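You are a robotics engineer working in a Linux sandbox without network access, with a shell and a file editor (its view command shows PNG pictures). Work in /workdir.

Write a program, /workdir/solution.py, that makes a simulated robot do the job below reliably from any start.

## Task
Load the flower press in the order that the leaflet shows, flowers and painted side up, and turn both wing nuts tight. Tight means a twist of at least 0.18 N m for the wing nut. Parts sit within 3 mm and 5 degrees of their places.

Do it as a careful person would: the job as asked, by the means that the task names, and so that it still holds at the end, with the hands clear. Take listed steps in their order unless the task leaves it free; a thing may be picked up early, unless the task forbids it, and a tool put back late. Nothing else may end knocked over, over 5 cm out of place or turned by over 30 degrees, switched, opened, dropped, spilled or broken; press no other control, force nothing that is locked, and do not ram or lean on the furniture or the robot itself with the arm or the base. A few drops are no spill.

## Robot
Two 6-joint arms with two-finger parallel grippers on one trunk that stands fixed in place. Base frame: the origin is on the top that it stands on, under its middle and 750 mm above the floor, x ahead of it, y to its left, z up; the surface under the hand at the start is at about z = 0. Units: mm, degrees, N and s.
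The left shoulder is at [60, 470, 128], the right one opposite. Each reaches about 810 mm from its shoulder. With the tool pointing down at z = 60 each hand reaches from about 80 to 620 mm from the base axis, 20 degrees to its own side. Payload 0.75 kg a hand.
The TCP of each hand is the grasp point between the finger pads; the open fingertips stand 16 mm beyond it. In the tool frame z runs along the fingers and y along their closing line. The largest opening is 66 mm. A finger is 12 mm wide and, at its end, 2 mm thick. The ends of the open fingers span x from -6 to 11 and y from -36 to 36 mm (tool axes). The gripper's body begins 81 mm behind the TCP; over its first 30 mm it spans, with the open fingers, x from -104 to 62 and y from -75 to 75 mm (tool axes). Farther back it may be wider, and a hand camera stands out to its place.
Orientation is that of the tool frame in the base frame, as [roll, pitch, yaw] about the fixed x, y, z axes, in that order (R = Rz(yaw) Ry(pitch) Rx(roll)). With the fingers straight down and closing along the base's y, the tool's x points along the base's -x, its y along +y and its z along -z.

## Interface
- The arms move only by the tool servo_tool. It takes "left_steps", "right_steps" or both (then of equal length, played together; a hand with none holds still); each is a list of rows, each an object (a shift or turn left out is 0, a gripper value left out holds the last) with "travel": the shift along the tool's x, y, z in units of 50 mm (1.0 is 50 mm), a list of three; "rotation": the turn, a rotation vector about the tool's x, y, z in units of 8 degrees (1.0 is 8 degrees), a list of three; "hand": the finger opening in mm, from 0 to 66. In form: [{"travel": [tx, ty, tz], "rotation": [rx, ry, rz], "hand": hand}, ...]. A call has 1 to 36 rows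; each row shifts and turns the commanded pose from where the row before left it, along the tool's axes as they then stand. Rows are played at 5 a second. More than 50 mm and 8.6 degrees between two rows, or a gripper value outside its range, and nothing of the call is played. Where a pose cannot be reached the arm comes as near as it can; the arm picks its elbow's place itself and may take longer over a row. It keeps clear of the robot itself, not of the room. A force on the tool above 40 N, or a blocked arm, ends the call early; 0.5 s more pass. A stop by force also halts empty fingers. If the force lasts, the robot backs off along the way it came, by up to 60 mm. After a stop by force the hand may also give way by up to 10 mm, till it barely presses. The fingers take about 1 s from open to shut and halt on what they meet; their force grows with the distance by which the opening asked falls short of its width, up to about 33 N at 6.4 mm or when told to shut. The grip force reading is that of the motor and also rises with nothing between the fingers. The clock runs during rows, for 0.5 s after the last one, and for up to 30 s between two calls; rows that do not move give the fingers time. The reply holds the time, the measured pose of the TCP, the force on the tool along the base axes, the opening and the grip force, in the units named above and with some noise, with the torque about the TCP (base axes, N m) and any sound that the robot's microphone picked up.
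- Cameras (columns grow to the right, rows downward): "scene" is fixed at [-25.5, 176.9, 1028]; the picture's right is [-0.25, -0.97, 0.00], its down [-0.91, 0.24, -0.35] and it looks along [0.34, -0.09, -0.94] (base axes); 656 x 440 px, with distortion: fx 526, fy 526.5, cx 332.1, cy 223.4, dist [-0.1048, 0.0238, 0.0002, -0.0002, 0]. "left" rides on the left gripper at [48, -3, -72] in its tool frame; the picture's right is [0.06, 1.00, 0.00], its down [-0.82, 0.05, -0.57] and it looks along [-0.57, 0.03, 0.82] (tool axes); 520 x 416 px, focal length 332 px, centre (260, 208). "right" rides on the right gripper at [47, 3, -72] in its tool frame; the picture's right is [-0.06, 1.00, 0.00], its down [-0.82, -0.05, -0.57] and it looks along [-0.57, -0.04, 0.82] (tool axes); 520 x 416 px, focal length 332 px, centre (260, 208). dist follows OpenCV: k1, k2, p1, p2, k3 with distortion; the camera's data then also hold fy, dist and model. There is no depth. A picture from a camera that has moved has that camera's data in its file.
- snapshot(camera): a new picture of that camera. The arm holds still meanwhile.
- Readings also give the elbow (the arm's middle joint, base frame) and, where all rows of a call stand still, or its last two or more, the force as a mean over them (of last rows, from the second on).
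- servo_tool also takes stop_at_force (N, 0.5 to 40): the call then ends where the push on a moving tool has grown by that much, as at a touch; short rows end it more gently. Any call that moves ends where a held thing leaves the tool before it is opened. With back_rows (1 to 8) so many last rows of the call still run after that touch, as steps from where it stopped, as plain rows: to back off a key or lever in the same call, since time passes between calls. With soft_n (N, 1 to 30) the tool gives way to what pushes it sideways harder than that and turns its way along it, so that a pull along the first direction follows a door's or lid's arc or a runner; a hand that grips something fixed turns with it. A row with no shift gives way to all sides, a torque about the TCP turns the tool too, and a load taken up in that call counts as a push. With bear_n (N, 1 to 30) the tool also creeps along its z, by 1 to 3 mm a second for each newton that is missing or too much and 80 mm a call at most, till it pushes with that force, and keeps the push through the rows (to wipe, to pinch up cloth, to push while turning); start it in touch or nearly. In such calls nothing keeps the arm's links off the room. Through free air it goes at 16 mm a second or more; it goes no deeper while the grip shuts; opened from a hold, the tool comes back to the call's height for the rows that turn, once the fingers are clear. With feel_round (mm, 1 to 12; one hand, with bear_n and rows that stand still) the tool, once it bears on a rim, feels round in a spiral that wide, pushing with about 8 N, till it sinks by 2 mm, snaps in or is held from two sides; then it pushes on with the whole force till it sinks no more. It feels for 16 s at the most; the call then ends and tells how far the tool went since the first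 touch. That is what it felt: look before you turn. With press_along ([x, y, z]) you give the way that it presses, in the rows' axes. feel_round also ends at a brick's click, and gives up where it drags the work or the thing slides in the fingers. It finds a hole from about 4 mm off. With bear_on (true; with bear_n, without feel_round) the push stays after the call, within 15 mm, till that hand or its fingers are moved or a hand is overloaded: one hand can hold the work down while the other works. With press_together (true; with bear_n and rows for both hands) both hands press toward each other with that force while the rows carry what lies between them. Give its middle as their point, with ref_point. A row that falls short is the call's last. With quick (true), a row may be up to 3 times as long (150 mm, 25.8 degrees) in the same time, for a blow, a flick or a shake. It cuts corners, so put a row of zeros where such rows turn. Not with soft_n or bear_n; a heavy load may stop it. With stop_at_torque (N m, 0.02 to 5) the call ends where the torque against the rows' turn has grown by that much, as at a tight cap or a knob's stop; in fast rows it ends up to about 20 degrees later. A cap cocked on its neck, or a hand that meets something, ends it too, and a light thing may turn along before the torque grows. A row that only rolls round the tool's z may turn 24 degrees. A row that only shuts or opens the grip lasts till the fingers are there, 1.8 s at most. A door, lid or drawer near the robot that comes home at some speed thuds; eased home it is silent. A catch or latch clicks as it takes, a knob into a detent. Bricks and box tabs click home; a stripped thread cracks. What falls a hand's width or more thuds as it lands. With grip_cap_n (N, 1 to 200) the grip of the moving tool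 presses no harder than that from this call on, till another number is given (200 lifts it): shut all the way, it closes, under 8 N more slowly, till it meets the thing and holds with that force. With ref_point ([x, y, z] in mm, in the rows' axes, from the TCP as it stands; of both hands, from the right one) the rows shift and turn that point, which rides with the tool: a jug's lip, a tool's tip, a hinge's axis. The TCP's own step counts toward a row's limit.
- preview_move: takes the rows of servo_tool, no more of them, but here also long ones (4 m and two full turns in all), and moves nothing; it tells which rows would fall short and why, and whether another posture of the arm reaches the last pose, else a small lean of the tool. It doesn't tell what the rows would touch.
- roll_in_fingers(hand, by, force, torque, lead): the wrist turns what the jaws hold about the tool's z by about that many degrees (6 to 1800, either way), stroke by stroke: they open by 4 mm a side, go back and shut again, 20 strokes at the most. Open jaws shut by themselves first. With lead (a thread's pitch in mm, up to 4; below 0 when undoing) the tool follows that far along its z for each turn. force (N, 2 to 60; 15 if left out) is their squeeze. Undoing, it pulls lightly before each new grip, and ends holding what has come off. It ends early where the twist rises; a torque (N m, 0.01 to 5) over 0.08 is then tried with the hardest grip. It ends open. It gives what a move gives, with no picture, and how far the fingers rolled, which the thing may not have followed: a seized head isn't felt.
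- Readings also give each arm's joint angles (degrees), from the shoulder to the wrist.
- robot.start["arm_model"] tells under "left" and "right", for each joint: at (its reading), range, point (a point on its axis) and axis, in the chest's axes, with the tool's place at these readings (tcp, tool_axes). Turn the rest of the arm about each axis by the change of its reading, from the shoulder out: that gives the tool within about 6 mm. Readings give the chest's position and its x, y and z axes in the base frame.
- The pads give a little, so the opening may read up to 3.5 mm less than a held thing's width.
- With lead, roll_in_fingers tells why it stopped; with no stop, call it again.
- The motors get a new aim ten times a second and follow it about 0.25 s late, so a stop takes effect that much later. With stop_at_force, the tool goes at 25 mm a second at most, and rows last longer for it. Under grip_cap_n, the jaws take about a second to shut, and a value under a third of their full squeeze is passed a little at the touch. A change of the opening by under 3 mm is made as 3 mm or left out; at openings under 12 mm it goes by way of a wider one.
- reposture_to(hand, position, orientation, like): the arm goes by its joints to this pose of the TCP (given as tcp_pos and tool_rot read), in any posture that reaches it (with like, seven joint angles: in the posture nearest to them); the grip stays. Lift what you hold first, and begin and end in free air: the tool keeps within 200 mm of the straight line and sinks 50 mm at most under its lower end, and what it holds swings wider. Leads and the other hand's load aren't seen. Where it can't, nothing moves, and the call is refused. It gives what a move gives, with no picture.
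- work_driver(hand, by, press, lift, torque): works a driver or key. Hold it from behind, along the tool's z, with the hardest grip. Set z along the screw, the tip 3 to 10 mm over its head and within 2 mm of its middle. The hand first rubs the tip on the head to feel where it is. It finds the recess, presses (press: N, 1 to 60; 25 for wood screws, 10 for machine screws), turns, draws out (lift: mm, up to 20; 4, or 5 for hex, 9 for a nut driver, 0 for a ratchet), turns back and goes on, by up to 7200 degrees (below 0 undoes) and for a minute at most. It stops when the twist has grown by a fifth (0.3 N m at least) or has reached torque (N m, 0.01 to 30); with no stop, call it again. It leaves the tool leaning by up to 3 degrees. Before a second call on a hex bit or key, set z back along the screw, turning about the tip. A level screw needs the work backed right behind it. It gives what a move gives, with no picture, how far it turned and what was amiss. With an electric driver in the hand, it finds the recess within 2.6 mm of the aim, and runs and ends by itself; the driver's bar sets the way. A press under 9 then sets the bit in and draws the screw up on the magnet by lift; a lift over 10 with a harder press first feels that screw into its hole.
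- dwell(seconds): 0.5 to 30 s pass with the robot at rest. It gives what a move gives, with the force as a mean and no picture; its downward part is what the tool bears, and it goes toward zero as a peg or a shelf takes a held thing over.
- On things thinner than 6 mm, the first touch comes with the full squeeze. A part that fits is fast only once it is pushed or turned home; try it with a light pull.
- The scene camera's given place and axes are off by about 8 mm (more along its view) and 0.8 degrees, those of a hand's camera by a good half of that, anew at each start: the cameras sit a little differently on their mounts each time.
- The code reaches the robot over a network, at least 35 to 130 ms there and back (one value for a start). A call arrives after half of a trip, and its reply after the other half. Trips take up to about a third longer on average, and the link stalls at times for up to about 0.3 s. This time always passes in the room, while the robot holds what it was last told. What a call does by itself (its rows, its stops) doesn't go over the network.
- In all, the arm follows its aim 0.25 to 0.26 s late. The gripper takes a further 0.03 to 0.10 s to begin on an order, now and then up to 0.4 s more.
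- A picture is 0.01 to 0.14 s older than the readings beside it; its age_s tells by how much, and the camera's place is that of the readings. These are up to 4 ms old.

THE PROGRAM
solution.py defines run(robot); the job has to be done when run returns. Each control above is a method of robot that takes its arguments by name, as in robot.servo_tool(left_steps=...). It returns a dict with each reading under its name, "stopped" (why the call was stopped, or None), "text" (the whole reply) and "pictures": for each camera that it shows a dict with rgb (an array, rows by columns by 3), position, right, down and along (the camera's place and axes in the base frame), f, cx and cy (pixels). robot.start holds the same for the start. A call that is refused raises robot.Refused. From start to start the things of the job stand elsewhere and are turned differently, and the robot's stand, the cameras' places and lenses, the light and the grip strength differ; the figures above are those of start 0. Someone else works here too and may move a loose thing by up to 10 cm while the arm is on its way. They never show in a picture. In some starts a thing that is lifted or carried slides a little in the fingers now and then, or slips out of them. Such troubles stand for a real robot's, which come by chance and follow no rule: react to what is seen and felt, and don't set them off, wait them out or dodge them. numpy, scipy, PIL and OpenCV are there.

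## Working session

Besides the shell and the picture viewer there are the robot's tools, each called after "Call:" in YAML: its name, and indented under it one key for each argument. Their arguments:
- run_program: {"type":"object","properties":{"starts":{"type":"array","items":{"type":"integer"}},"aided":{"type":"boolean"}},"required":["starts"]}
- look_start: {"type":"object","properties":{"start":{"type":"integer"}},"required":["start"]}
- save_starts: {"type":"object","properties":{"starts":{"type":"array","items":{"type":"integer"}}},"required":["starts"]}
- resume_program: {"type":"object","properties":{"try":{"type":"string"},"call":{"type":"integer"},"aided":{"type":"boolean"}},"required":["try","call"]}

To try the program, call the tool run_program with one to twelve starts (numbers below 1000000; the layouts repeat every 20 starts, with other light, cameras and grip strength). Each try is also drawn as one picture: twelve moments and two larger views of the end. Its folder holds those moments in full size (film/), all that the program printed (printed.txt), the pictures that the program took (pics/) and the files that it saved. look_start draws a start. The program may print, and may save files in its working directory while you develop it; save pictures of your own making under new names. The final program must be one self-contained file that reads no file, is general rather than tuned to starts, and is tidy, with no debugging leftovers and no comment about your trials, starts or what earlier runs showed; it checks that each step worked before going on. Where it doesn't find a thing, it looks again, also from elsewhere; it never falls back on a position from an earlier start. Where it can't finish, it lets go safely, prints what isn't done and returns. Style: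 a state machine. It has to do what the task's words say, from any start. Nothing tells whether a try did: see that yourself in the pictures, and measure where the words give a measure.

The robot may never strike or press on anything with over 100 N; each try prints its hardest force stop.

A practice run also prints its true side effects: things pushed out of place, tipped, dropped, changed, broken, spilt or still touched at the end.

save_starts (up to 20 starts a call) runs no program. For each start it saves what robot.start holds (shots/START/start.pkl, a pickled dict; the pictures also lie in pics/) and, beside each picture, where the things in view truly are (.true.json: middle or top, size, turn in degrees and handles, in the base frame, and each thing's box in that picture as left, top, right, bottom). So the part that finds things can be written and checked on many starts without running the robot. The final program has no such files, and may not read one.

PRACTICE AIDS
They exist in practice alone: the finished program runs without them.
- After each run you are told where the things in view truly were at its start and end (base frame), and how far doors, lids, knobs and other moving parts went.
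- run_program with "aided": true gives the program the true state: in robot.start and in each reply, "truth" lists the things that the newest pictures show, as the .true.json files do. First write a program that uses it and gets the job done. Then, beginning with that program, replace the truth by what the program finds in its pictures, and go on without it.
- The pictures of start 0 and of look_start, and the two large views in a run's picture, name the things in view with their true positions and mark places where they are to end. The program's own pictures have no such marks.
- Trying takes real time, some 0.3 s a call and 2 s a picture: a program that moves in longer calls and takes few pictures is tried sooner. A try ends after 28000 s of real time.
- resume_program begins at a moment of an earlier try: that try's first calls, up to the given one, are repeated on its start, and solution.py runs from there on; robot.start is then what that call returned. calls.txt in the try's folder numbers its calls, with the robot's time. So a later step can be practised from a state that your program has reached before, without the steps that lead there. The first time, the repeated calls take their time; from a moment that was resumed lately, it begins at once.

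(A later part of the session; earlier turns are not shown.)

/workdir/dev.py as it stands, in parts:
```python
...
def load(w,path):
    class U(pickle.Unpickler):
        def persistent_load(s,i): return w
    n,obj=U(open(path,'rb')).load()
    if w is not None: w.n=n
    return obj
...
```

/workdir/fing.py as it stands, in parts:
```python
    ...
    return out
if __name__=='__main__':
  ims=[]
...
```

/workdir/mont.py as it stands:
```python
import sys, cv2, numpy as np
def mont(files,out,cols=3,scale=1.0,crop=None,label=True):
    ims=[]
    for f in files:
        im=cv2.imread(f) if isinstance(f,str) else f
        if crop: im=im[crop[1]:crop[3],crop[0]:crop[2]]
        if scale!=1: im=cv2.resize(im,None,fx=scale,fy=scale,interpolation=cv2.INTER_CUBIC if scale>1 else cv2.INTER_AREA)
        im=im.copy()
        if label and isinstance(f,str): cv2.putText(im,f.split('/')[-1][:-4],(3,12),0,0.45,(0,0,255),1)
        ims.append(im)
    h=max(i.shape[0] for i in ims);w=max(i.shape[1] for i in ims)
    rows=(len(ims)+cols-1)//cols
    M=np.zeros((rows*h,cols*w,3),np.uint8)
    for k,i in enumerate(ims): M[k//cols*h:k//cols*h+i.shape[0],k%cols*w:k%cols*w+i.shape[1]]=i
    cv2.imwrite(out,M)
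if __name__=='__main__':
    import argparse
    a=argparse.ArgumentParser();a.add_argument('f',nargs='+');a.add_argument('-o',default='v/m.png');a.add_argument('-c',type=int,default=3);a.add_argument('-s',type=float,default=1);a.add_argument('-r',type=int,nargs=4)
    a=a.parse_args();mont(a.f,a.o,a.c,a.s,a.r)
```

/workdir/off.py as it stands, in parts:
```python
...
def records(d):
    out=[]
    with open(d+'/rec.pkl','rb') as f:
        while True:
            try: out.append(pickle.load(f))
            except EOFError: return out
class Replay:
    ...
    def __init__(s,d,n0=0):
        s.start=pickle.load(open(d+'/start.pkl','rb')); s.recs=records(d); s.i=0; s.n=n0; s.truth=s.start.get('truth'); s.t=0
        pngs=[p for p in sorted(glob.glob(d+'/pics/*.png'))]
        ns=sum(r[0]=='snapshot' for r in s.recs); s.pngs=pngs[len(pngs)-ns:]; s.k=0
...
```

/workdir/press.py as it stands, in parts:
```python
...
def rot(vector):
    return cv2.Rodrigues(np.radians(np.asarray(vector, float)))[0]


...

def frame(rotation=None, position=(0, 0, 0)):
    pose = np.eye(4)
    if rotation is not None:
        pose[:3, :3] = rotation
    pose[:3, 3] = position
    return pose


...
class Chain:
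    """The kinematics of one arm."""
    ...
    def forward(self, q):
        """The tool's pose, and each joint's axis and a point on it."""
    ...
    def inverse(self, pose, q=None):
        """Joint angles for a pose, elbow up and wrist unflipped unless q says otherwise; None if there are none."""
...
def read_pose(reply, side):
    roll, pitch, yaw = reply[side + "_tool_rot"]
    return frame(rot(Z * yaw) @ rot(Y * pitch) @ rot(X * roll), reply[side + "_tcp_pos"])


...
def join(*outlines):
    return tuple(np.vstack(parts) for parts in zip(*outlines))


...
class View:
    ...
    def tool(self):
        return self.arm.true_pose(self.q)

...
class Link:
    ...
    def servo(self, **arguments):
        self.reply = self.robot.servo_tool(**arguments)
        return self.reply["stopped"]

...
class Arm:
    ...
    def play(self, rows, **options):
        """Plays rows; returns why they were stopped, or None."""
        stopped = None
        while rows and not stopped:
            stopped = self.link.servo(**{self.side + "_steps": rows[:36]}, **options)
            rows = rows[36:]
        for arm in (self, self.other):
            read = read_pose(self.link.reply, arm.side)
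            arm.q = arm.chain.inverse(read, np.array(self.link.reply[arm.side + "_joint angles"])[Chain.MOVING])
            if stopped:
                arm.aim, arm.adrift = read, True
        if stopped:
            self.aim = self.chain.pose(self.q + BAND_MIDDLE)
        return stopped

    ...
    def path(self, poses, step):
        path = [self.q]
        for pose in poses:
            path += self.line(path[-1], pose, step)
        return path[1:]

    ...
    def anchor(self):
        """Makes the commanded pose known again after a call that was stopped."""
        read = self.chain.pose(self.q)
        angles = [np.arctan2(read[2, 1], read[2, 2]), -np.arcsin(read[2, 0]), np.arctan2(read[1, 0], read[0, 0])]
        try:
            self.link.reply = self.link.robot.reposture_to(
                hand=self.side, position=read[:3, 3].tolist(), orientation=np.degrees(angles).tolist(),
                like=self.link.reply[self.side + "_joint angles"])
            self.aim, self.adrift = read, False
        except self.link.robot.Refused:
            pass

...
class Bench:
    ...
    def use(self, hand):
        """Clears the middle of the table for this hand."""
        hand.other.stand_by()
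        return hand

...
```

```bash
cd /workdir; grep -n "TROUBLE" runs/043_start21/out.txt; cat runs/043_start21/out.txt | cut -c1-170 | awk '/TROUBLE/{p=1} p' | sed 's/\[(\[.*//' | head -130; cat t21.py
```

```text
251:TROUBLE 1544 call 877 tighten a wing nut does not get tight None
TROUBLE 1544 call 877 tighten a wing nut does not get tight None
STATE check_base None t 1554 call 883 real 5108 [278.57   2.11  -4.75] 
STATE fetch_base None t 1557 call 885 real 5110 [278.31   0.99  -6.89] 
STATE study None t 1557 call 885 real 5110 [278.31   0.99  -6.89] 
STATE tighten None t 1557 call 885 real 5110 [278.31   0.99  -6.89] 
  pressing 1569 [-0.46 -0.78  2.12] [-5.9, 10.5, 22.1]
  nut 1571 [ 211.26   11.91   85.47 -169.79    0.36    0.16] 0.97 68.0 
  meet 1583 q6 -30 [ 0.22 -0.67 -8.76  0.02  0.98 -0.19] 0.95 70.0 [211.2   11.92  86.32] 
  stroke 1591 1517.8493391366019 184.0 [0.0, 0.03, 0.06, 0.02, 0.04, 0.03, 0.01, 0.0, 0.03] None 30.6
  meet 1593 q6 -25 [-0.41 -0.73 -8.49 -0.26  1.09  0.11] 0.95 70.0 [211.4   12.    85.86] 
  stroke 1601 1701.8493391366019 184.0 [0.0, 0.05, 0.02, -0.02, 0.06, 0.06, 0.02, 0.04, 0.06] None 30.6
  meet 1604 q6 -21 [-0.07 -0.48 -7.84 -0.26  0.95  0.22] 0.89 67.0 [211.48  11.22  85.31] 
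  stroke 1612 1885.8493391366019 184.0 [0.0, 0.04, 0.07, 0.05, -0.02, 0.06, 0.02, 0.0, 0.03] None 30.8
  meet 1614 q6 -18 [-0.83 -0.32 -7.47  0.04  1.02  0.8 ] 0.92 68.0 [211.54  12.23  84.63] 
  stroke 1621 2069.849339136602 123.42857142857142 [0.0, 0.03, 0.04, 0.08, 0.19, 0.29, 0.42] None 30.8
STATE check_base None t 1635 call 943 real 5458 [278.31   0.99  -6.89] 
STATE fetch_base None t 1637 call 945 real 5460 [278.7   -0.45  -7.94] 
STATE study None t 1637 call 945 real 5460 [278.7   -0.45  -7.94] 
STATE tighten None t 1637 call 945 real 5460 [278.7   -0.45  -7.94] 
  pressing 1649 [ 0.87 -0.99  1.29] [-5.5, 16.3, 26.2]
  nut 1652 [347.17  -8.05  89.88  82.29   0.53  -0.06] 0.86 54.0 
  meet 1664 q6 63 [-0.58  0.18 -8.61  0.21  0.85 -0.72] 0.93 69.0 [347.04  -9.3   91.26] 
  stroke 1666 0.0 86.06017986751218 [0.0] None 30.1
  meet 1669 q6 -29 [-1.03 -0.19 -9.64 -0.34  0.86  2.38] 0.96 71.0 [347.08  -8.21  91.07] 
  stroke 1672 86.06017986751218 181.59132009299233 [0.0] None 29.9
  meet 1675 q6 -30 [ 0.5   0.15 -8.24 -0.28  0.9   1.08] 0.96 72.0 [346.29 -10.1   90.55] 
  stroke 1679 267.6514999605045 181.15972330632658 [0.0] None 29.7
  meet 1681 q6 -30 [-0.85 -0.23 -8.08 -0.29  0.77  0.52] 0.97 72.0 [347.17  -8.4   90.19] 
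  stroke 1684 448.8112232668311 180.28523993767504 [0.0] None 30.6
  meet 1687 q6 -30 [-0.68 -0.72 -8.13 -0.21  0.85  0.81] 0.97 72.0 [346.95  -9.07  89.44] 
  stroke 1690 629.0964632045061 180.88461166764998 [0.0] None 30.6
  meet 1693 q6 -30 [ 0.77 -0.62 -7.76 -0.27  1.    0.26] 0.95 71.0 [346.86  -9.64  88.89] 
  stroke 1696 809.9810748721561 180.1903960904646 [0.0] None 30.1
  meet 1699 q6 -30 [-0.64 -0.66 -6.8  -0.13  0.94  0.94] 0.97 73.0 [347.8   -8.55  88.43] 
  stroke 1702 990.1714709626207 180.77716270017655 [0.0] None 30.6
  meet 1705 q6 -30 [ 1.38 -0.42 -6.73  0.04  1.02  0.78] 0.96 71.0 [347.11 -10.73  87.95] 
  stroke 1709 1170.9486336627972 180.97362224961154 [0.0] None 30.8
  meet 1713 q6 -30 [-0.9  -1.46 -9.82 -0.13  0.46 -1.24] 0.96 71.0 [348.07  -8.63  87.53] 
  stroke 1716 1351.9222559124087 179.15802672112798 [0.0] None 29.5
  meet 1719 q6 -30 [-0.24 -1.04 -9.5  -0.23  0.57 -2.3 ] 0.95 71.0 [347.71  -9.66  86.92] 
  stroke 1727 1531.0802826335366 184.0 [0.0, 0.08, 0.02, 0.06, 0.03, 0.05, 0.04, 0.06, -0.01] None 29.7
  meet 1729 q6 -24 [  0.05  -1.35 -10.67  -0.17   0.57  -1.99] 0.91 67.0 [347.87 -10.21  86.89] 
  stroke 1738 1715.0802826335366 184.0 [0.0, 0.05, 0.04, 0.06, 0.04, 0.04, 0.07, 0.02, 0.08] None 27.7
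  meet 1740 q6 -17 [-0.97 -3.14 -8.38 -0.39  0.48  1.52] 0.97 70.0 [348.73  -8.9   86.2 ] 
  stroke 1749 1899.0802826335366 184.0 [0.0, -0.02, 0.04, -0.02, 0.0, 0.1, 0.06, 0.05, 0.04] None 30.6
  meet 1752 q6 -15 [-0.44 -1.72 -9.2  -0.34  0.26  0.34] 0.91 67.0 [348.21 -10.92  85.69] 
  stroke 1758 2083.0802826335366 111.14285714285714 [0.0, 0.03, 0.05, 0.1, 0.29, 0.4, 0.42] None 29.7
STATE check_base None t 1772 call 1032 real 6055 [278.7   -0.45  -7.94] 
STATE fetch_base None t 1774 call 1034 real 6057 [280.34  -1.76  -7.87] 
STATE study None t 1774 call 1034 real 6057 [280.34  -1.76  -7.87] 
STATE tighten None t 1774 call 1034 real 6057 [280.34  -1.76  -7.87] 
  pressing 1788 [ 1.03 -0.05  2.06] [-9.6, 12.9, 22.4]
  nut 1790 [ 212.7     7.39   84.25 -119.8     0.18   -0.06] 0.86 54.0 
  meet 1803 q6 -80 [-0.12 -1.23 -8.66 -0.06  1.2  -0.5 ] 0.96 71.0 [212.5    7.59  84.32] 
  stroke 1806 2193.2779105651734 23.0 [0.0, 0.51] None 29.9
STATE check_base None t 1817 call 1055 real 6190 [280.34  -1.76  -7.87] 
STATE put_back None t 1819 call 1057 real 6193 [280.26  -3.33  -7.97] 
END 1849 []
import sys
from off import *
d,a,b=sys.argv[1],int(sys.argv[2]),int(sys.argv[3]); side=sys.argv[4] if len(sys.argv)>4 else 'right'
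n0=int(sys.argv[5]) if len(sys.argv)>5 else 0
for i,(n,k,r) in enumerate(records(d),1+n0):
    if a<=i<=b and not isinstance(r,str) and n!='snapshot':
        rows=k.get('left_steps') or k.get('right_steps') or []
        print(i,n[:5],'L' if 'left_steps' in k else 'R',len(rows),[x['hand'] for x in rows if 'hand' in x],r['time_s'],r[side+'_tcp_pos'],r[side+'_tool_rot'],'F',r[side+'_wrist_force'],'w',r[side+'_gripper_width'],r[side+'_finger_force'],(r['stopped'] or '')[:60])
```

```bash
cd /workdir; python3 t21.py runs/043_start21 428 462 right | cut -c1-190; python3 t21.py runs/043_start21 1 1100 right | grep -i "force\|stop\|block" | cut -c1-220 | head
```

```text
428 servo L 2 [] 820.4 [268.8, -206.5, 192.7] [-178.8, -3.2, -85.9] F [1.8, 1.9, -0.7] w 65.8 0.1 
429 servo L 13 [50.0] 823.6 [268.8, -206.6, 193.0] [-178.8, -3.2, -85.9] F [1.7, 1.3, -1.4] w 65.8 0.1 
431 servo L 9 [0.0] 826.2 [268.8, -206.6, 193.2] [-178.8, -3.2, -85.9] F [1.3, 2.5, -0.5] w 65.8 0.0 
432 servo L 17 [] 830.2 [268.8, -206.3, 193.2] [-178.8, -3.2, -85.8] F [1.5, 1.5, -0.2] w 65.8 0.0 
433 servo L 14 [] 833.6 [268.8, -206.4, 193.4] [-178.8, -3.2, -85.8] F [1.7, 1.3, -0.5] w 65.8 0.1 
434 servo L 14 [] 837.0 [268.7, -206.4, 193.6] [-178.7, -3.1, -85.8] F [0.7, 1.1, -1.3] w 65.8 0.1 
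435 servo L 7 [] 839.0 [268.7, -206.4, 193.7] [-178.7, -3.1, -85.8] F [2.6, 1.4, -0.9] w 65.8 0.1 
436 servo R 9 [50.0] 841.5 [201.1, -9.6, 129.0] [-177.0, -1.6, -102.8] F [-1.6, -10.0, -2.7] w 49.7 0.0 
438 servo R 28 [] 847.9 [206.4, 8.3, 102.5] [-179.0, -3.6, -3.5] F [0.2, -2.3, -2.6] w 49.7 0.0 
439 servo R 14 [] 851.3 [208.4, 11.7, 111.0] [-177.5, -3.6, -3.6] F [-1.0, 1.3, -2.1] w 49.7 0.0 
440 servo R 10 [] 853.9 [207.0, 8.7, 71.5] [178.0, -2.5, -3.4] F [-0.4, -6.2, 0.8] w 49.7 0.0 
441 servo R 1 [] 854.7 [207.0, 8.8, 70.8] [177.9, -2.4, -3.4] F [-0.9, -1.7, 2.0] w 49.7 0.0 
443 servo R 5 [] 856.5 [206.9, 8.5, 71.4] [177.8, -2.5, -3.4] F [-0.4, -2.2, -4.2] w 49.7 0.0 
444 servo R 1 [] 857.3 [206.9, 8.6, 68.9] [177.6, -2.4, -3.4] F [-2.1, -4.9, 0.9] w 49.7 0.0 
446 servo R 5 [] 859.2 [207.2, 8.8, 70.1] [177.8, -2.6, -3.5] F [2.1, 8.8, -2.2] w 49.7 0.1 
447 servo R 1 [] 860.0 [206.8, 8.9, 68.7] [177.7, -2.4, -3.5] F [-0.5, -0.8, 3.1] w 49.7 0.0 
449 servo R 5 [] 861.8 [206.8, 9.0, 72.2] [178.0, -2.5, -3.5] F [2.7, 9.0, -1.2] w 49.7 0.1 
450 servo R 1 [] 862.6 [206.8, 8.8, 70.5] [177.8, -2.5, -3.6] F [-0.6, -3.5, 2.0] w 49.7 0.1 
452 servo R 5 [] 864.4 [207.0, 8.8, 71.9] [177.9, -2.6, -3.6] F [1.1, 4.0, -3.9] w 49.7 0.0 
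453 servo R 1 [] 865.2 [207.0, 9.3, 70.9] [177.9, -2.6, -3.6] F [0.7, 1.8, 3.0] w 49.7 0.1 
455 servo R 18 [50.0] 869.7 [202.2, -7.6, 119.4] [-177.0, -2.7, -102.9] F [3.5, 12.8, 0.7] w 49.7 0.0 
457 servo R 28 [] 876.1 [207.4, 8.9, 105.8] [-178.6, -3.5, -3.7] F [0.4, -1.7, -1.2] w 49.7 0.0 
458 servo R 14 [] 879.5 [208.0, 10.5, 112.2] [-177.6, -3.7, -4.1] F [0.8, 2.2, 1.2] w 49.7 0.0 
459 servo R 11 [] 882.3 [207.0, 7.9, 69.8] [177.8, -2.7, -3.9] F [-1.9, -5.7, 0.4] w 49.7 0.2 
460 servo R 1 [] 883.1 [207.0, 7.9, 68.5] [177.8, -2.7, -3.9] F [1.5, 1.6, 2.8] w 49.7 0.1 
462 servo R 5 [] 885.0 [207.0, 6.9, 69.8] [177.5, -2.7, -3.9] F [3.1, 6.8, -2.5] w 49.7 0.0 
301 servo R 3 [] 575.7 [244.3, -428.3, 21.2] [-179.5, 2.0, 110.5] F [3.4, 0.5, 3.1] w 38.5 1.6 stopped in row 3 (right hand): the force on the tool passed 
```

```bash
cd /workdir; cat off.py | head -60; cat > t40.py <<'E'
import sys,glob,pickle
from off import *
import press as P
from press import *
def series(d):
    st=pickle.load(open(d+'/start.pkl','rb'))
    ch={s:Chain(st,s) for s in('left','right')}
    aim={s:ch[s].tool.copy() for s in ch}; q={s:ch[s].home.copy() for s in ch}
    out=[]
    for i,(n,k,r) in enumerate(records(d),1):
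        if isinstance(r,str) or n=='snapshot': continue
        for s in ch:
            rows=k.get(s+'_steps') if n=='servo_tool' else None
            read=read_pose(r,s); qn=ch[s].inverse(read,np.array(r[s+'_joint angles'])[Chain.MOVING])
            if rows:
                aims=[aim[s]]
                for x in rows:
                    aims.append(aims[-1]@frame(rot(np.array(x.get('rotation',[0,0,0]))*8),np.array(x.get('travel',[0,0,0]))*50))
                aim[s]=aims[-1]
                if not r['stopped']:
                    qs=[qn]
                    for a in aims[::-1]:
                        z=ch[s].inverse(a,qs[-1]); qs.append(z if z is not None else qs[-1])
                    qs=np.array(qs[1:][::-1])
                    # monotone run at the end
                    d2=np.diff(qs[:,1]); run=0
                    for v in d2[::-1]:
                        if run*v<0 and abs(v)>0.02: break
                        run+=v
                    _,_,pts=ch[s].forward(qn)
                    lever=np.linalg.norm(pts[4,:2]-pts[1,:2])
                    out.append((i,s=='left',lever,qs[-1,1]-qn[1],run,qn[1]-q[s][1],read[2,3],len(rows),np.linalg.norm(r[s+'_wrist_force']),qs[-1,2]-qn[2]))
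            if r['stopped'] or (n=='reposture_to' and k['hand']==s):
                aim[s]=read if r['stopped'] else frame(rot(Z*k['orientation'][2])@rot(Y*k['orientation'][1])@rot(X*k['orientation'][0]),k['position'])
            q[s]=qn
    return np.array(out,float)
if __name__=='__main__':
    import matplotlib; matplotlib.use('Agg'); import matplotlib.pyplot as plt
    ds=sys.argv[1:]
    fig,ax=plt.subplots(len(ds),2,figsize=(11,2.6*len(ds)),squeeze=False)
    for j,d in enumerate(ds):
        o=series(d)
        for c in (0,1):
            m=o[:,1]==(1-c)
            up=m&(o[:,4]<-2.5); dn=m&(o[:,4]>2.5); sh=m&(o[:,7]==14)
            ax[j,c].plot(o[up,2],o[up,3],'r^',ms=3); ax[j,c].plot(o[dn,2],o[dn,3],'bv',ms=3); ax[j,c].plot(o[sh,2],o[sh,3],'g.',ms=4)
            ax[j,c].set_ylim(-3,2); ax[j,c].set_xlim(100,650); ax[j,c].grid(); ax[j,c].set_title(d[-11:]+(' left',' right')[c],fontsize=8)
    plt.tight_layout(); plt.savefig('v/band.png',dpi=70)
E
python3 -c "import matplotlib" && python3 t40.py runs/043_start21 runs/043_start27 runs/033_start*[04] 2>&1 | tail; ls runs | tr '\n' ' '
```

```text
"""offline helpers"""
import pickle, time, json, glob, numpy as np, cv2
import press as P
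from press import *
from dev import load, draw, xyh
from mont import mont
np.set_printoptions(precision=2,suppress=True,linewidth=170)
class FakeRobot:
    def __init__(s,start): s.start=start
def pic(png):
    d=json.load(open(png[:-4]+'.json')); d['rgb']=cv2.imread(png)[...,::-1].copy(); return d
def lview(h,png,opening=66.1):
    p=pic(png); q=h.chain.inverse(camera_pose(p)@inv(h.nominal_mount))
    if q is not None: h.q=q
    return View(h,p,opening)
def last(): return sorted(glob.glob('/workdir/runs/*'))[-1]

class End(BaseException): pass
def records(d):
    out=[]
    with open(d+'/rec.pkl','rb') as f:
        while True:
            try: out.append(pickle.load(f))
            except EOFError: return out
class Replay:
    """gives back the recorded replies of a run, with its pictures"""
    class Refused(Exception): pass
    def __init__(s,d,n0=0):
        s.start=pickle.load(open(d+'/start.pkl','rb')); s.recs=records(d); s.i=0; s.n=n0; s.truth=s.start.get('truth'); s.t=0
        pngs=[p for p in sorted(glob.glob(d+'/pics/*.png'))]
        ns=sum(r[0]=='snapshot' for r in s.recs); s.pngs=pngs[len(pngs)-ns:]; s.k=0
    def __getattr__(s,name):
        def g(**k):
            if s.i>=len(s.recs): raise End('recording over')
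            n,a,r=s.recs[s.i]; s.i+=1; s.n+=1
            if n!=name: raise End(f'diverged at {s.n}: {name} for {n}')
            if isinstance(r,str): raise s.Refused(r)
            if name=='snapshot':
                s.png=s.pngs[s.k]; s.k+=1
                r['pictures'][a['camera']]['rgb']=cv2.imread(s.png)[...,::-1].copy()
            if r.get('truth'): s.truth=r['truth']
            s.t=r.get('time_s',s.t)
            return r
        return g
002_start0 003_start0 004_start0 005_start0 005_start3 005_start6 006_start0 007_start0 007_start3 008_start13 008_start3 009_start13 009_start3 010_start3 011_start3 012_start3 013_start3 014_start13 015_start13 016_start0 016_start6 017_start6 018_start0 018_start6 019_start0 019_start6 020_start0 020_start1 020_start10 020_start11 020_start12 020_start15 020_start16 020_start9 021_start6 022_start6 023_start6 024_start6 025_start6 026_start6 027_start6 028_start6 029_start6 030_start6 031_start6 032_start0 032_start13 032_start15 033_start0 033_start12 033_start13 033_start15 034_start13 035_start13 036_start13 037_start13 038_start13 039_start13 040_start13 041_start0 041_start1 041_start11 041_start12 041_start16 041_start19 041_start4 041_start9 042_start14 042_start15 042_start16 042_start19 042_start20 042_start24 043_start21 043_start27 Traceback (most recent call last):
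  File "<string>", line 1, in <module>
    import matplotlib
ModuleNotFoundError: No module named 'matplotlib'
```

```bash
cd /workdir; python3 - <<'E'
s=open('t40.py').read()
s=s[:s.index("if __name__")]+'''if __name__=='__main__':
    for d in sys.argv[1:]:
        try: o=series(d)
        except Exception as e: print(d,e); continue
        for c in (1,0):
            m=o[:,1]==c
            up=m&(o[:,4]<-2.5); dn=m&(o[:,4]>2.5)&(o[:,8]<14); sh=m&(o[:,7]==14)
            line=f'{d[5:]:12s}'+' RL'[1+c]
            for name,k in (('up',up),('sh',sh),('dn',dn)):
                line+=' '+name
                for lo,hi in ((150,300),(300,400),(400,480),(480,620)):
                    kk=k&(o[:,2]>=lo)&(o[:,2]<hi)
                    line+=f' {np.median(o[kk,3]):5.2f}' if kk.sum()>1 else '    . '
            print(line)
'''
open('t40.py','w').write(s)
E
python3 t40.py runs/043_start* runs/033_start* runs/042_start* runs/041_start*
```

```text
043_start21 L up -0.26 -0.28 -1.31 -0.87 sh    .  -0.21 -1.15 -0.32 dn    .   0.58  0.41  0.44
043_start21 R up -0.59 -0.71 -1.11 -2.01 sh -0.24 -0.14 -0.93 -1.23 dn -0.04  0.30  0.17 -0.21
043_start27 L up -0.81 -0.56 -1.83 -1.42 sh    .   0.24    .  -0.43 dn    .   0.03 -0.10  0.61
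043_start27 R up -0.36 -0.92 -1.49 -1.75 sh    .  -0.26    .  -0.85 dn    .   0.25 -0.10  0.12
033_start0  L up    .  -0.68    .     .  sh    .     .     .     .  dn    .   0.43    .     . 
033_start0  R up -0.48 -1.15 -1.86 -1.58 sh    .  -0.83    .   0.30 dn  0.16  0.06 -0.26  0.18
033_start12 L up    .  -0.62 -1.33 -1.38 sh    .     .     .   0.10 dn    .   0.59  0.17  0.30
033_start12 R up -0.73 -0.45 -1.16 -1.36 sh -0.35 -0.45    .  -0.32 dn  0.57  0.58  0.24  0.36
033_start13 L up    .  -0.61 -1.30 -1.26 sh    .     .     .     .  dn    .   0.50  0.22  0.26
033_start13 R up -0.13 -0.52    .     .  sh    .  -0.35    .  -0.65 dn  0.33  0.47  0.14  0.27
033_start15 L up    .  -0.28    .  -1.47 sh    .     .     .     .  dn    .   0.44  0.63  0.34
033_start15 R up -0.73 -1.20 -1.53 -1.58 sh  0.15 -0.69    .  -0.65 dn  0.26  0.05 -0.12 -0.28
042_start14 L up    .  -0.21    .  -0.97 sh    .     .     .  -0.61 dn    .   0.67  0.29  0.44
042_start14 R up -0.41 -0.82 -1.26 -1.25 sh -0.14 -0.48    .  -0.70 dn  0.39  0.38  0.02  0.18
042_start15 L up    .  -0.56    .  -1.87 sh    .     .     .  -1.40 dn    .   0.58  0.39  0.17
042_start15 R up -0.50 -0.92 -1.31 -1.89 sh    .     .  -1.01 -0.89 dn  0.03  0.02  0.38 -0.24
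042_start16 L up    .  -0.51    .  -1.10 sh    .     .     .  -0.52 dn    .   0.51  0.36  0.63
042_start16 R up    .  -0.51 -0.90 -1.14 sh -0.16 -0.36    .   0.45 dn  0.44  0.35  0.40  0.48
042_start19 L up    .  -0.81    .  -1.85 sh    .     .     .  -1.06 dn    .   0.71  0.18  0.32
042_start19 R up -0.49 -1.26 -1.29 -1.89 sh    .     .  -0.58 -0.45 dn  0.25  0.18  0.05 -0.45
042_start20 L up    .  -0.55    .  -1.30 sh    .     .     .  -0.65 dn    .   0.52  0.46  0.31
042_start20 R up    .  -0.56 -0.82 -1.16 sh    .     .     .  -0.11 dn    .   0.53  0.44  0.34
042_start24 L up    .  -0.56    .  -1.26 sh    .     .  -0.25 -0.63 dn    .   0.74  0.59  0.60
042_start24 R up    .  -0.61 -1.09 -1.57 sh    .  -0.27    .  -0.84 dn  0.23  0.49 -0.05 -0.09
041_start0  L up -0.33 -0.95 -1.29 -1.71 sh    .     .     .  -0.97 dn  0.03  0.43 -0.13 -0.45
041_start0  R up  0.30 -0.28 -0.67 -1.55 sh    .  -0.18    .  -0.24 dn  0.62  0.67  0.83  0.37
041_start1  L up    .  -0.20    .     .  sh    .     .     .  -0.47 dn    .   0.72  0.44  0.56
041_start1  R up -0.46 -0.59 -1.33 -1.31 sh    .     .     .  -0.23 dn  0.43  0.50  0.23 -0.10
041_start11 L up    .  -0.63    .  -1.81 sh    .     .     .  -1.10 dn    .   0.26  0.43  0.30
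041_start11 R up    .  -0.65    .  -0.81 sh    .  -0.25    .   0.37 dn  0.54  0.62  0.62  0.56
041_start12 L up    .  -0.61    .  -1.17 sh    .     .     .  -0.62 dn    .   0.48    .   0.14
041_start12 R up    .  -0.63    .  -1.22 sh    .  -0.62 -0.23 -0.60 dn    .   0.31  0.02  0.28
041_start16 L up -0.01 -0.42 -0.82 -1.31 sh    .     .     .  -0.69 dn  0.20  0.54  0.48  0.08
041_start16 R up -0.32 -0.55 -1.06 -1.18 sh  0.02 -0.51    .  -0.55 dn  0.45  0.46  0.41  0.27
041_start19 L up    .  -1.10 -1.90 -1.91 sh    .     .     .  -0.10 dn    .   0.75 -0.04  0.02
041_start19 R up -0.93 -1.14 -1.56 -1.78 sh -0.59 -0.85    .  -1.35 dn  0.14  0.14 -0.01 -0.39
041_start4  L up -0.79 -0.47    .  -1.72 sh    .  -0.54    .  -0.85 dn    .   0.31  0.21  0.03
041_start4  R up -0.32 -0.51 -1.12 -1.44 sh    .  -0.14    .  -0.06 dn  0.19  0.66  0.43  0.01
041_start9  L up    .  -0.24    .     .  sh    .     .     .  -0.57 dn    .   0.69  0.36  0.48
041_start9  R up    .  -0.62 -1.37 -1.82 sh    .   0.01    .  -1.18 dn    .   0.54  0.10 -0.23
```

```bash
cd /workdir; cat > t41.py <<'E'
from t40 import *
for d in sys.argv[1:]:
    o=series(d)
    for c in (1,0):
        m=(o[:,1]==c)&(o[:,6]>60)
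        line=f'{d[5:]:12s}'+' RL'[1+c]
        for name,k,e0 in (('up',m&(o[:,4]<-2.5),-1.05),('dn',m&(o[:,4]>2.5)&(o[:,8]<14),0.35)):
            w=np.clip((o[k,2]-330)/190,0,None); e=o[k,3]-e0
            a=(w*e).sum()/((w*w).sum()+0.01); far=w>0.5
            early=o[k,0]<70
            a0=(w*e)[early].sum()/((w*w)[early].sum()+0.01)
            line+=f' | {name} n={far.sum():3d} a={a:5.2f} sd={np.std((e-a*w)[far]) if far.any() else 0:4.2f} early n={(far&early).sum()} a={a0:5.2f}'
        print(line)
E
python3 t41.py runs/043_start* runs/033_start* runs/042_start1* runs/041_start1*
```

```text
043_start21 L | up n= 14 a=-0.12 sd=0.57 early n=1 a= 0.13 | dn n= 18 a=-0.00 sd=0.37 early n=2 a= 0.09
043_start21 R | up n= 32 a=-0.87 sd=0.48 early n=4 a= 0.02 | dn n= 49 a=-0.61 sd=0.42 early n=3 a=-0.16
043_start27 L | up n=  9 a=-0.65 sd=0.47 early n=1 a= 0.23 | dn n= 16 a=-0.05 sd=0.42 early n=2 a= 0.78
043_start27 R | up n= 14 a=-0.75 sd=0.34 early n=3 a=-0.25 | dn n= 27 a=-0.40 sd=0.38 early n=3 a=-0.28
033_start0  L | up n=  1 a=-0.16 sd=0.00 early n=1 a=-0.16 | dn n=  2 a=-0.06 sd=0.17 early n=2 a=-0.06
033_start0  R | up n=  8 a=-0.95 sd=0.38 early n=3 a=-0.50 | dn n= 13 a=-0.77 sd=0.40 early n=3 a=-0.19
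033_start12 L | up n=  7 a=-0.27 sd=0.46 early n=1 a=-0.64 | dn n=  2 a= 0.01 sd=0.01 early n=0 a= 0.37
033_start12 R | up n=  7 a=-0.25 sd=0.29 early n=3 a=-0.07 | dn n= 13 a=-0.22 sd=0.38 early n=1 a=-0.03
033_start13 L | up n=  5 a=-0.27 sd=0.18 early n=5 a=-0.26 | dn n=  2 a=-0.17 sd=0.02 early n=2 a=-0.17
033_start13 R | up n=  2 a= 0.06 sd=0.29 early n=1 a= 0.86 | dn n=  5 a=-0.17 sd=0.33 early n=0 a= 0.34
033_start15 L | up n=  3 a=-0.41 sd=0.21 early n=0 a= 6.77 | dn n=  2 a= 0.18 sd=0.75 early n=1 a= 0.81
033_start15 R | up n=  6 a=-0.69 sd=0.28 early n=4 a=-0.52 | dn n= 14 a=-0.71 sd=0.27 early n=2 a=-0.22
042_start14 L | up n=  5 a=-0.09 sd=0.37 early n=1 a= 0.08 | dn n=  5 a= 0.16 sd=0.21 early n=2 a= 0.40
042_start14 R | up n=  5 a=-0.03 sd=0.25 early n=4 a=-0.03 | dn n=  6 a=-0.38 sd=0.15 early n=3 a=-0.45
042_start15 L | up n=  4 a=-0.90 sd=0.29 early n=0 a= 5.78 | dn n=  6 a=-0.28 sd=0.46 early n=1 a= 0.60
042_start15 R | up n=  8 a=-0.83 sd=0.26 early n=4 a=-0.72 | dn n=  7 a=-0.56 sd=0.18 early n=2 a=-0.26
042_start16 L | up n=  5 a=-0.02 sd=0.11 early n=1 a= 0.15 | dn n=  6 a= 0.14 sd=0.17 early n=3 a= 0.17
042_start16 R | up n=  4 a=-0.00 sd=0.25 early n=3 a= 0.15 | dn n=  5 a= 0.09 sd=0.14 early n=3 a= 0.07
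042_start19 L | up n=  7 a=-0.91 sd=0.23 early n=0 a= 4.27 | dn n=  3 a=-0.21 sd=0.34 early n=0 a= 0.41
042_start19 R | up n=  7 a=-0.86 sd=0.35 early n=5 a=-0.78 | dn n=  6 a=-0.61 sd=0.22 early n=2 a=-0.20
041_start1  L | up n=  2 a= 0.23 sd=0.00 early n=1 a= 0.33 | dn n=  5 a= 0.25 sd=0.11 early n=3 a= 0.34
041_start1  R | up n=  5 a=-0.25 sd=0.09 early n=4 a=-0.28 | dn n=  3 a=-0.06 sd=0.30 early n=2 a=-0.25
041_start11 L | up n=  7 a=-0.76 sd=0.11 early n=2 a=-0.71 | dn n=  4 a=-0.00 sd=0.22 early n=2 a= 0.14
041_start11 R | up n=  5 a= 0.32 sd=0.32 early n=4 a= 0.38 | dn n=  6 a= 0.29 sd=0.18 early n=1 a= 0.58
041_start12 L | up n=  4 a=-0.32 sd=0.58 early n=2 a=-0.54 | dn n=  2 a=-0.25 sd=0.12 early n=0 a= 0.21
041_start12 R | up n=  4 a= 0.00 sd=0.18 early n=3 a= 0.02 | dn n=  9 a=-0.21 sd=0.22 early n=2 a= 0.11
041_start16 L | up n= 10 a= 0.16 sd=0.34 early n=1 a=-0.14 | dn n= 18 a=-0.10 sd=0.30 early n=4 a=-0.30
041_start16 R | up n= 16 a=-0.06 sd=0.20 early n=3 a= 0.02 | dn n= 36 a=-0.03 sd=0.28 early n=2 a= 0.10
041_start19 L | up n= 16 a=-0.99 sd=0.31 early n=0 a= 4.77 | dn n= 11 a=-0.49 sd=0.29 early n=0 a= 0.68
041_start19 R | up n= 18 a=-0.82 sd=0.45 early n=5 a=-0.48 | dn n= 14 a=-0.77 sd=0.41 early n=2 a=-0.16
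```

```bash
cd /workdir; python3 t21.py runs/043_start27 138 178 right | cut -c1-170; ls runs/043_start27/pics | sed -n 1,200p | tr '\n' ' ' | cut -c1-1500; python3 - <<'E'
import sys; sys.path.insert(0,'/workdir')
from off import *
for i,(n,k,r) in enumerate(records('runs/043_start27'),1):
    if 140<=i<=176 and n=='snapshot':
        print(i,k['camera'],r.get('time_s'),[(t['name'],t.get('middle') or t.get('top'),t.get('turn'),) for t in r['truth'] if 'fern' in t['name']])
E
```

```text
138 servo L 14 [66.0] 284.0 [267.8, -210.6, 200.9] [-180.0, -1.9, -87.6] F [0.4, 1.1, -0.7] w 66.0 0.0 
139 servo R 5 [66.0] 285.6 [259.1, -284.5, 143.0] [179.9, -20.8, -90.9] F [0.0, 0.1, 1.9] w 66.0 0.0 
141 servo R 5 [] 287.2 [251.4, -290.9, 53.1] [179.7, -1.8, -90.4] F [3.9, 5.3, -0.5] w 66.0 0.0 
143 servo R 16 [] 291.1 [249.3, -293.7, 24.7] [179.6, -1.5, -90.5] F [0.8, 0.3, -2.1] w 66.0 0.1 
144 servo R 14 [] 294.4 [248.4, -292.7, 21.3] [179.6, -1.3, -90.4] F [1.5, 0.5, -1.2] w 66.0 0.0 
145 servo R 3 [0.0] 296.2 [247.8, -292.4, 21.5] [179.5, -1.3, -90.6] F [1.5, 1.1, -0.6] w 51.2 15.6 
146 servo R 3 [] 297.4 [247.7, -294.6, 123.6] [179.2, -1.7, -90.6] F [0.0, 0.3, -3.4] w 51.2 16.0 
147 servo R 15 [] 300.9 [268.8, -18.4, 108.6] [-178.0, 0.3, -177.9] F [-3.4, -8.6, -2.6] w 51.2 16.3 
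150 servo R 15 [] 304.8 [269.1, -19.2, 93.0] [-177.7, 0.2, -178.0] F [-1.7, -4.0, -3.9] w 51.2 16.1 
151 servo R 14 [] 308.1 [268.3, -14.3, 95.7] [-178.4, 0.1, -177.8] F [-0.8, -2.3, -2.1] w 51.2 16.0 
152 servo R 14 [] 311.5 [268.4, -15.1, 94.2] [-178.3, 0.1, -178.1] F [0.2, -1.6, -1.4] w 51.2 16.1 
153 servo R 14 [] 314.9 [269.1, -14.9, 92.7] [-178.1, 0.0, -178.1] F [1.3, 1.9, -1.6] w 51.2 15.3 
154 servo R 14 [] 318.2 [266.7, -15.7, 93.7] [-178.1, -0.1, -178.3] F [-1.3, -4.0, -2.0] w 51.2 16.5 
155 servo R 14 [] 321.6 [267.3, -15.4, 92.2] [-178.2, -0.2, -178.0] F [2.6, 3.5, -1.5] w 51.2 16.0 
156 servo R 13 [] 325.2 [266.7, -15.9, 75.6] [-176.3, -1.0, -178.5] F [0.7, 1.3, 6.3] w 45.2 15.4 
158 servo R 5 [] 326.6 [269.0, -15.1, 60.4] [-177.4, 0.1, -178.1] F [-1.0, -0.2, 1.7] w 20.8 0.0 stopped in row 3 (right hand): the held thing left the tool;
159 servo R 3 [66.0] 328.4 [268.8, -15.4, 59.5] [-177.3, 0.0, -178.1] F [-0.7, -0.6, -0.1] w 65.6 0.1 
160 servo R 4 [] 329.7 [266.6, -16.7, 110.6] [-176.8, -0.6, -178.1] F [0.4, 0.7, -4.1] w 65.6 0.1 
162 servo R 7 [66.0] 331.8 [263.6, -21.8, 167.4] [-179.0, -15.7, -147.8] F [-4.1, -8.4, -2.2] w 65.6 0.0 
163 repos R 0 [] 332.6 [263.8, -21.8, 164.0] [-178.8, -16.1, -147.9] F [0.7, 1.0, 3.1] w 65.6 0.1 
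165 servo R 10 [66.0] 335.3 [269.8, -33.8, 168.2] [178.7, -13.6, -87.8] F [4.6, 9.3, 0.3] w 65.6 0.0 
167 servo R 13 [13.0] 338.5 [267.5, -17.6, 92.1] [-176.3, -0.9, -177.5] F [4.7, 10.9, 0.0] w 13.0 0.1 
168 servo R 15 [] 342.1 [267.2, -19.1, 102.2] [-177.4, -0.3, -177.8] F [-1.6, -5.1, -2.6] w 13.0 0.1 
169 servo R 14 [] 345.5 [269.0, -15.0, 106.9] [-178.2, -0.4, -178.1] F [1.1, -0.9, -2.5] w 13.0 0.0 
170 servo R 13 [] 348.6 [268.4, -17.6, 43.2] [-178.1, -0.4, -178.1] F [0.0, 0.3, 2.7] w 13.0 0.0 
171 servo R 4 [] 350.0 [267.4, -20.2, 103.2] [-176.1, -1.4, -178.1] F [1.1, 0.9, -4.8] w 13.0 0.1 
173 servo R 8 [66.0] 352.2 [264.1, -22.6, 160.5] [-178.3, -16.6, -148.3] F [-7.3, -13.4, -3.9] w 65.8 0.1 
175 servo R 11 [66.0] 355.1 [270.6, -35.0, 170.1] [178.3, -13.5, -88.2] F [6.4, 15.0, 3.3] w 65.8 0.1 
177 servo R 3 [66.0] 356.4 [270.5, -35.1, 170.3] [178.4, -13.5, -88.2] F [6.6, 14.4, 2.7] w 65.8 0.0 
178 servo R 8 [66.0] 358.5 [266.4, -210.7, 192.9] [178.9, -2.6, -87.9] F [5.0, 6.3, 2.0] w 65.8 0.1 
000_left.json 000_left.png 000_right.json 000_right.png 000_scene.json 000_scene.png 004_left.json 004_left.png 006_left.json 006_left.png 009_left.json 009_left.png 012_left.json 012_left.png 014_left.json 014_left.png 017_left.json 017_left.png 019_left.json 019_left.png 022_left.json 022_left.png 026_right.json 026_right.png 028_right.json 028_right.png 031_right.json 031_right.png 034_right.json 034_right.png 037_right.json 037_right.png 039_right.json 039_right.png 042_right.json 042_right.png 045_right.json 045_right.png 047_right.json 047_right.png 051_left.json 051_left.png 061_right.json 061_right.png 065_left.json 065_left.png 068_left.json 068_left.png 070_left.json 070_left.png 072_left.json 072_left.png 075_left.json 075_left.png 077_right.json 077_right.png 080_right.json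 080_right.png 082_right.json 082_right.png 084_right.json 084_right.png 087_right.json 087_right.png 089_left.json 089_left.png 091_left.json 091_left.png 100_left.json 100_left.png 101_right.json 101_right.png 108_left.json 108_left.png 112_left.json 112_left.png 116_right.json 116_right.png 118_right.json 118_right.png 126_right.json 126_right.png 127_left.json 127_left.png 137_right.json 137_right.png 141_right.json 141_right.png 145_left.json 145_left.png 147_left.json 147_left.png 154_left.json 154_left.png 155_right.json 155_right.png 163_left.json 163_left.png 168_left.json 168_left.png 171_right.json 171_right.png 173_right.json 173_right.png 180_right.json 180_right.png 181_left.json 1
140 right None [('fern blotter', None, None)]
142 right None [('fern blotter', None, None)]
148 right None [('fern blotter', None, None)]
149 left None [('fern blotter', None, None)]
157 right None [('fern blotter', None, None)]
161 right None [('fern blotter', None, None)]
164 right None [('fern blotter', None, None)]
166 right None [('fern blotter', None, None)]
172 right None [('fern blotter', None, None)]
174 right None [('fern blotter', None, None)]
176 right None [('fern blotter', None, None)]
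```

```bash
cd /workdir; cat > pm.py <<'E'
"""pm.py DIR call call ... : montage of the snapshots of those calls"""
import sys
from off import *
def pngs(d):
    rs=records(d); ps=sorted(glob.glob(d+'/pics/*.png'),key=lambda p:int(p.split('/')[-1].split('_')[0])); idx=[i for i,r in enumerate(rs,1) if r[0]=='snapshot']
    return dict(zip(idx,ps[len(ps)-len(idx):])),rs
if __name__=='__main__':
    m,rs=pngs(sys.argv[1])
    print(' '.join(m[int(a)] for a in sys.argv[2:]))
E
python3 mont.py $(python3 pm.py runs/043_start27 148 149 157 161 164 176) -o v/m.png -c 3 -s 0.8; python3 - <<'E'
import sys; sys.path.insert(0,'/workdir')
from off import *
for i,(n,k,r) in enumerate(records('runs/043_start27'),1):
    if 146<=i<=176 and not isinstance(r,str) and r.get('truth') and n=='snapshot':
        print(i,[{k:v for k,v in t.items() if k not in('name','box')} for t in r['truth'] if 'fern' in t['name'] or 'base' in t['name']])
E
```

```text
148 [{'centre': [262.0, -12.0, 41.0], 'size': [210.0, 84.0, 81.0], 'yaw': 180.0, 'tilt': 0, 'foot_top_z': [0.0, 81.0]}, {'centre': [263.0, -14.0, 105.0], 'size': [170.0, 52.0, 4.0], 'yaw': 180.0, 'tilt': 0, 'foot_top_z': [103.0, 107.0]}]
149 [{'centre': [262.0, -12.0, 41.0], 'size': [210.0, 84.0, 81.0], 'yaw': 180.0, 'tilt': 0, 'foot_top_z': [0.0, 81.0]}, {'centre': [263.0, -15.0, 105.0], 'size': [170.0, 52.0, 4.0], 'yaw': 180.0, 'tilt': 0, 'foot_top_z': [103.0, 107.0]}]
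157 [{'centre': [262.0, -12.0, 41.0], 'size': [210.0, 84.0, 81.0], 'yaw': 180.0, 'tilt': 0, 'foot_top_z': [0.0, 81.0]}, {'centre': [261.0, -11.0, 84.0], 'size': [170.0, 52.0, 4.0], 'yaw': 179.0, 'tilt': 18, 'foot_top_z': [74.0, 95.0]}]
161 [{'centre': [262.0, -12.0, 41.0], 'size': [210.0, 84.0, 81.0], 'yaw': 180.0, 'tilt': 0, 'foot_top_z': [0.0, 81.0]}, {'centre': [261.0, -59.0, 16.0], 'size': [170.0, 52.0, 4.0], 'yaw': 179.0, 'tilt': 147, 'foot_top_z': [0.0, 32.0]}]
164 [{'centre': [262.0, -12.0, 41.0], 'size': [210.0, 84.0, 81.0], 'yaw': 180.0, 'tilt': 0, 'foot_top_z': [0.0, 81.0]}, {'centre': [261.0, -59.0, 16.0], 'size': [170.0, 52.0, 4.0], 'yaw': 179.0, 'tilt': 147, 'foot_top_z': [0.0, 32.0]}]
166 [{'centre': [262.0, -12.0, 41.0], 'size': [210.0, 84.0, 81.0], 'yaw': 180.0, 'tilt': 0, 'foot_top_z': [0.0, 81.0]}, {'centre': [261.0, -59.0, 16.0], 'size': [170.0, 52.0, 4.0], 'yaw': 179.0, 'tilt': 147, 'foot_top_z': [0.0, 32.0]}]
172 [{'centre': [262.0, -12.0, 41.0], 'size': [210.0, 84.0, 81.0], 'yaw': 180.0, 'tilt': 0, 'foot_top_z': [0.0, 81.0]}, {'centre': [261.0, -59.0, 16.0], 'size': [170.0, 52.0, 4.0], 'yaw': 179.0, 'tilt': 147, 'foot_top_z': [0.0, 32.0]}]
174 [{'centre': [262.0, -12.0, 41.0], 'size': [210.0, 84.0, 81.0], 'yaw': 180.0, 'tilt': 0, 'foot_top_z': [0.0, 81.0]}, {'centre': [261.0, -59.0, 16.0], 'size': [170.0, 52.0, 4.0], 'yaw': 179.0, 'tilt': 147, 'foot_top_z': [0.0, 32.0]}]
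176 [{'centre': [262.0, -12.0, 41.0], 'size': [210.0, 84.0, 81.0], 'yaw': 180.0, 'tilt': 0, 'foot_top_z': [0.0, 81.0]}, {'centre': [261.0, -59.0, 16.0], 'size': [170.0, 52.0, 4.0], 'yaw': 179.0, 'tilt': 147, 'foot_top_z': [0.0, 32.0]}]
```

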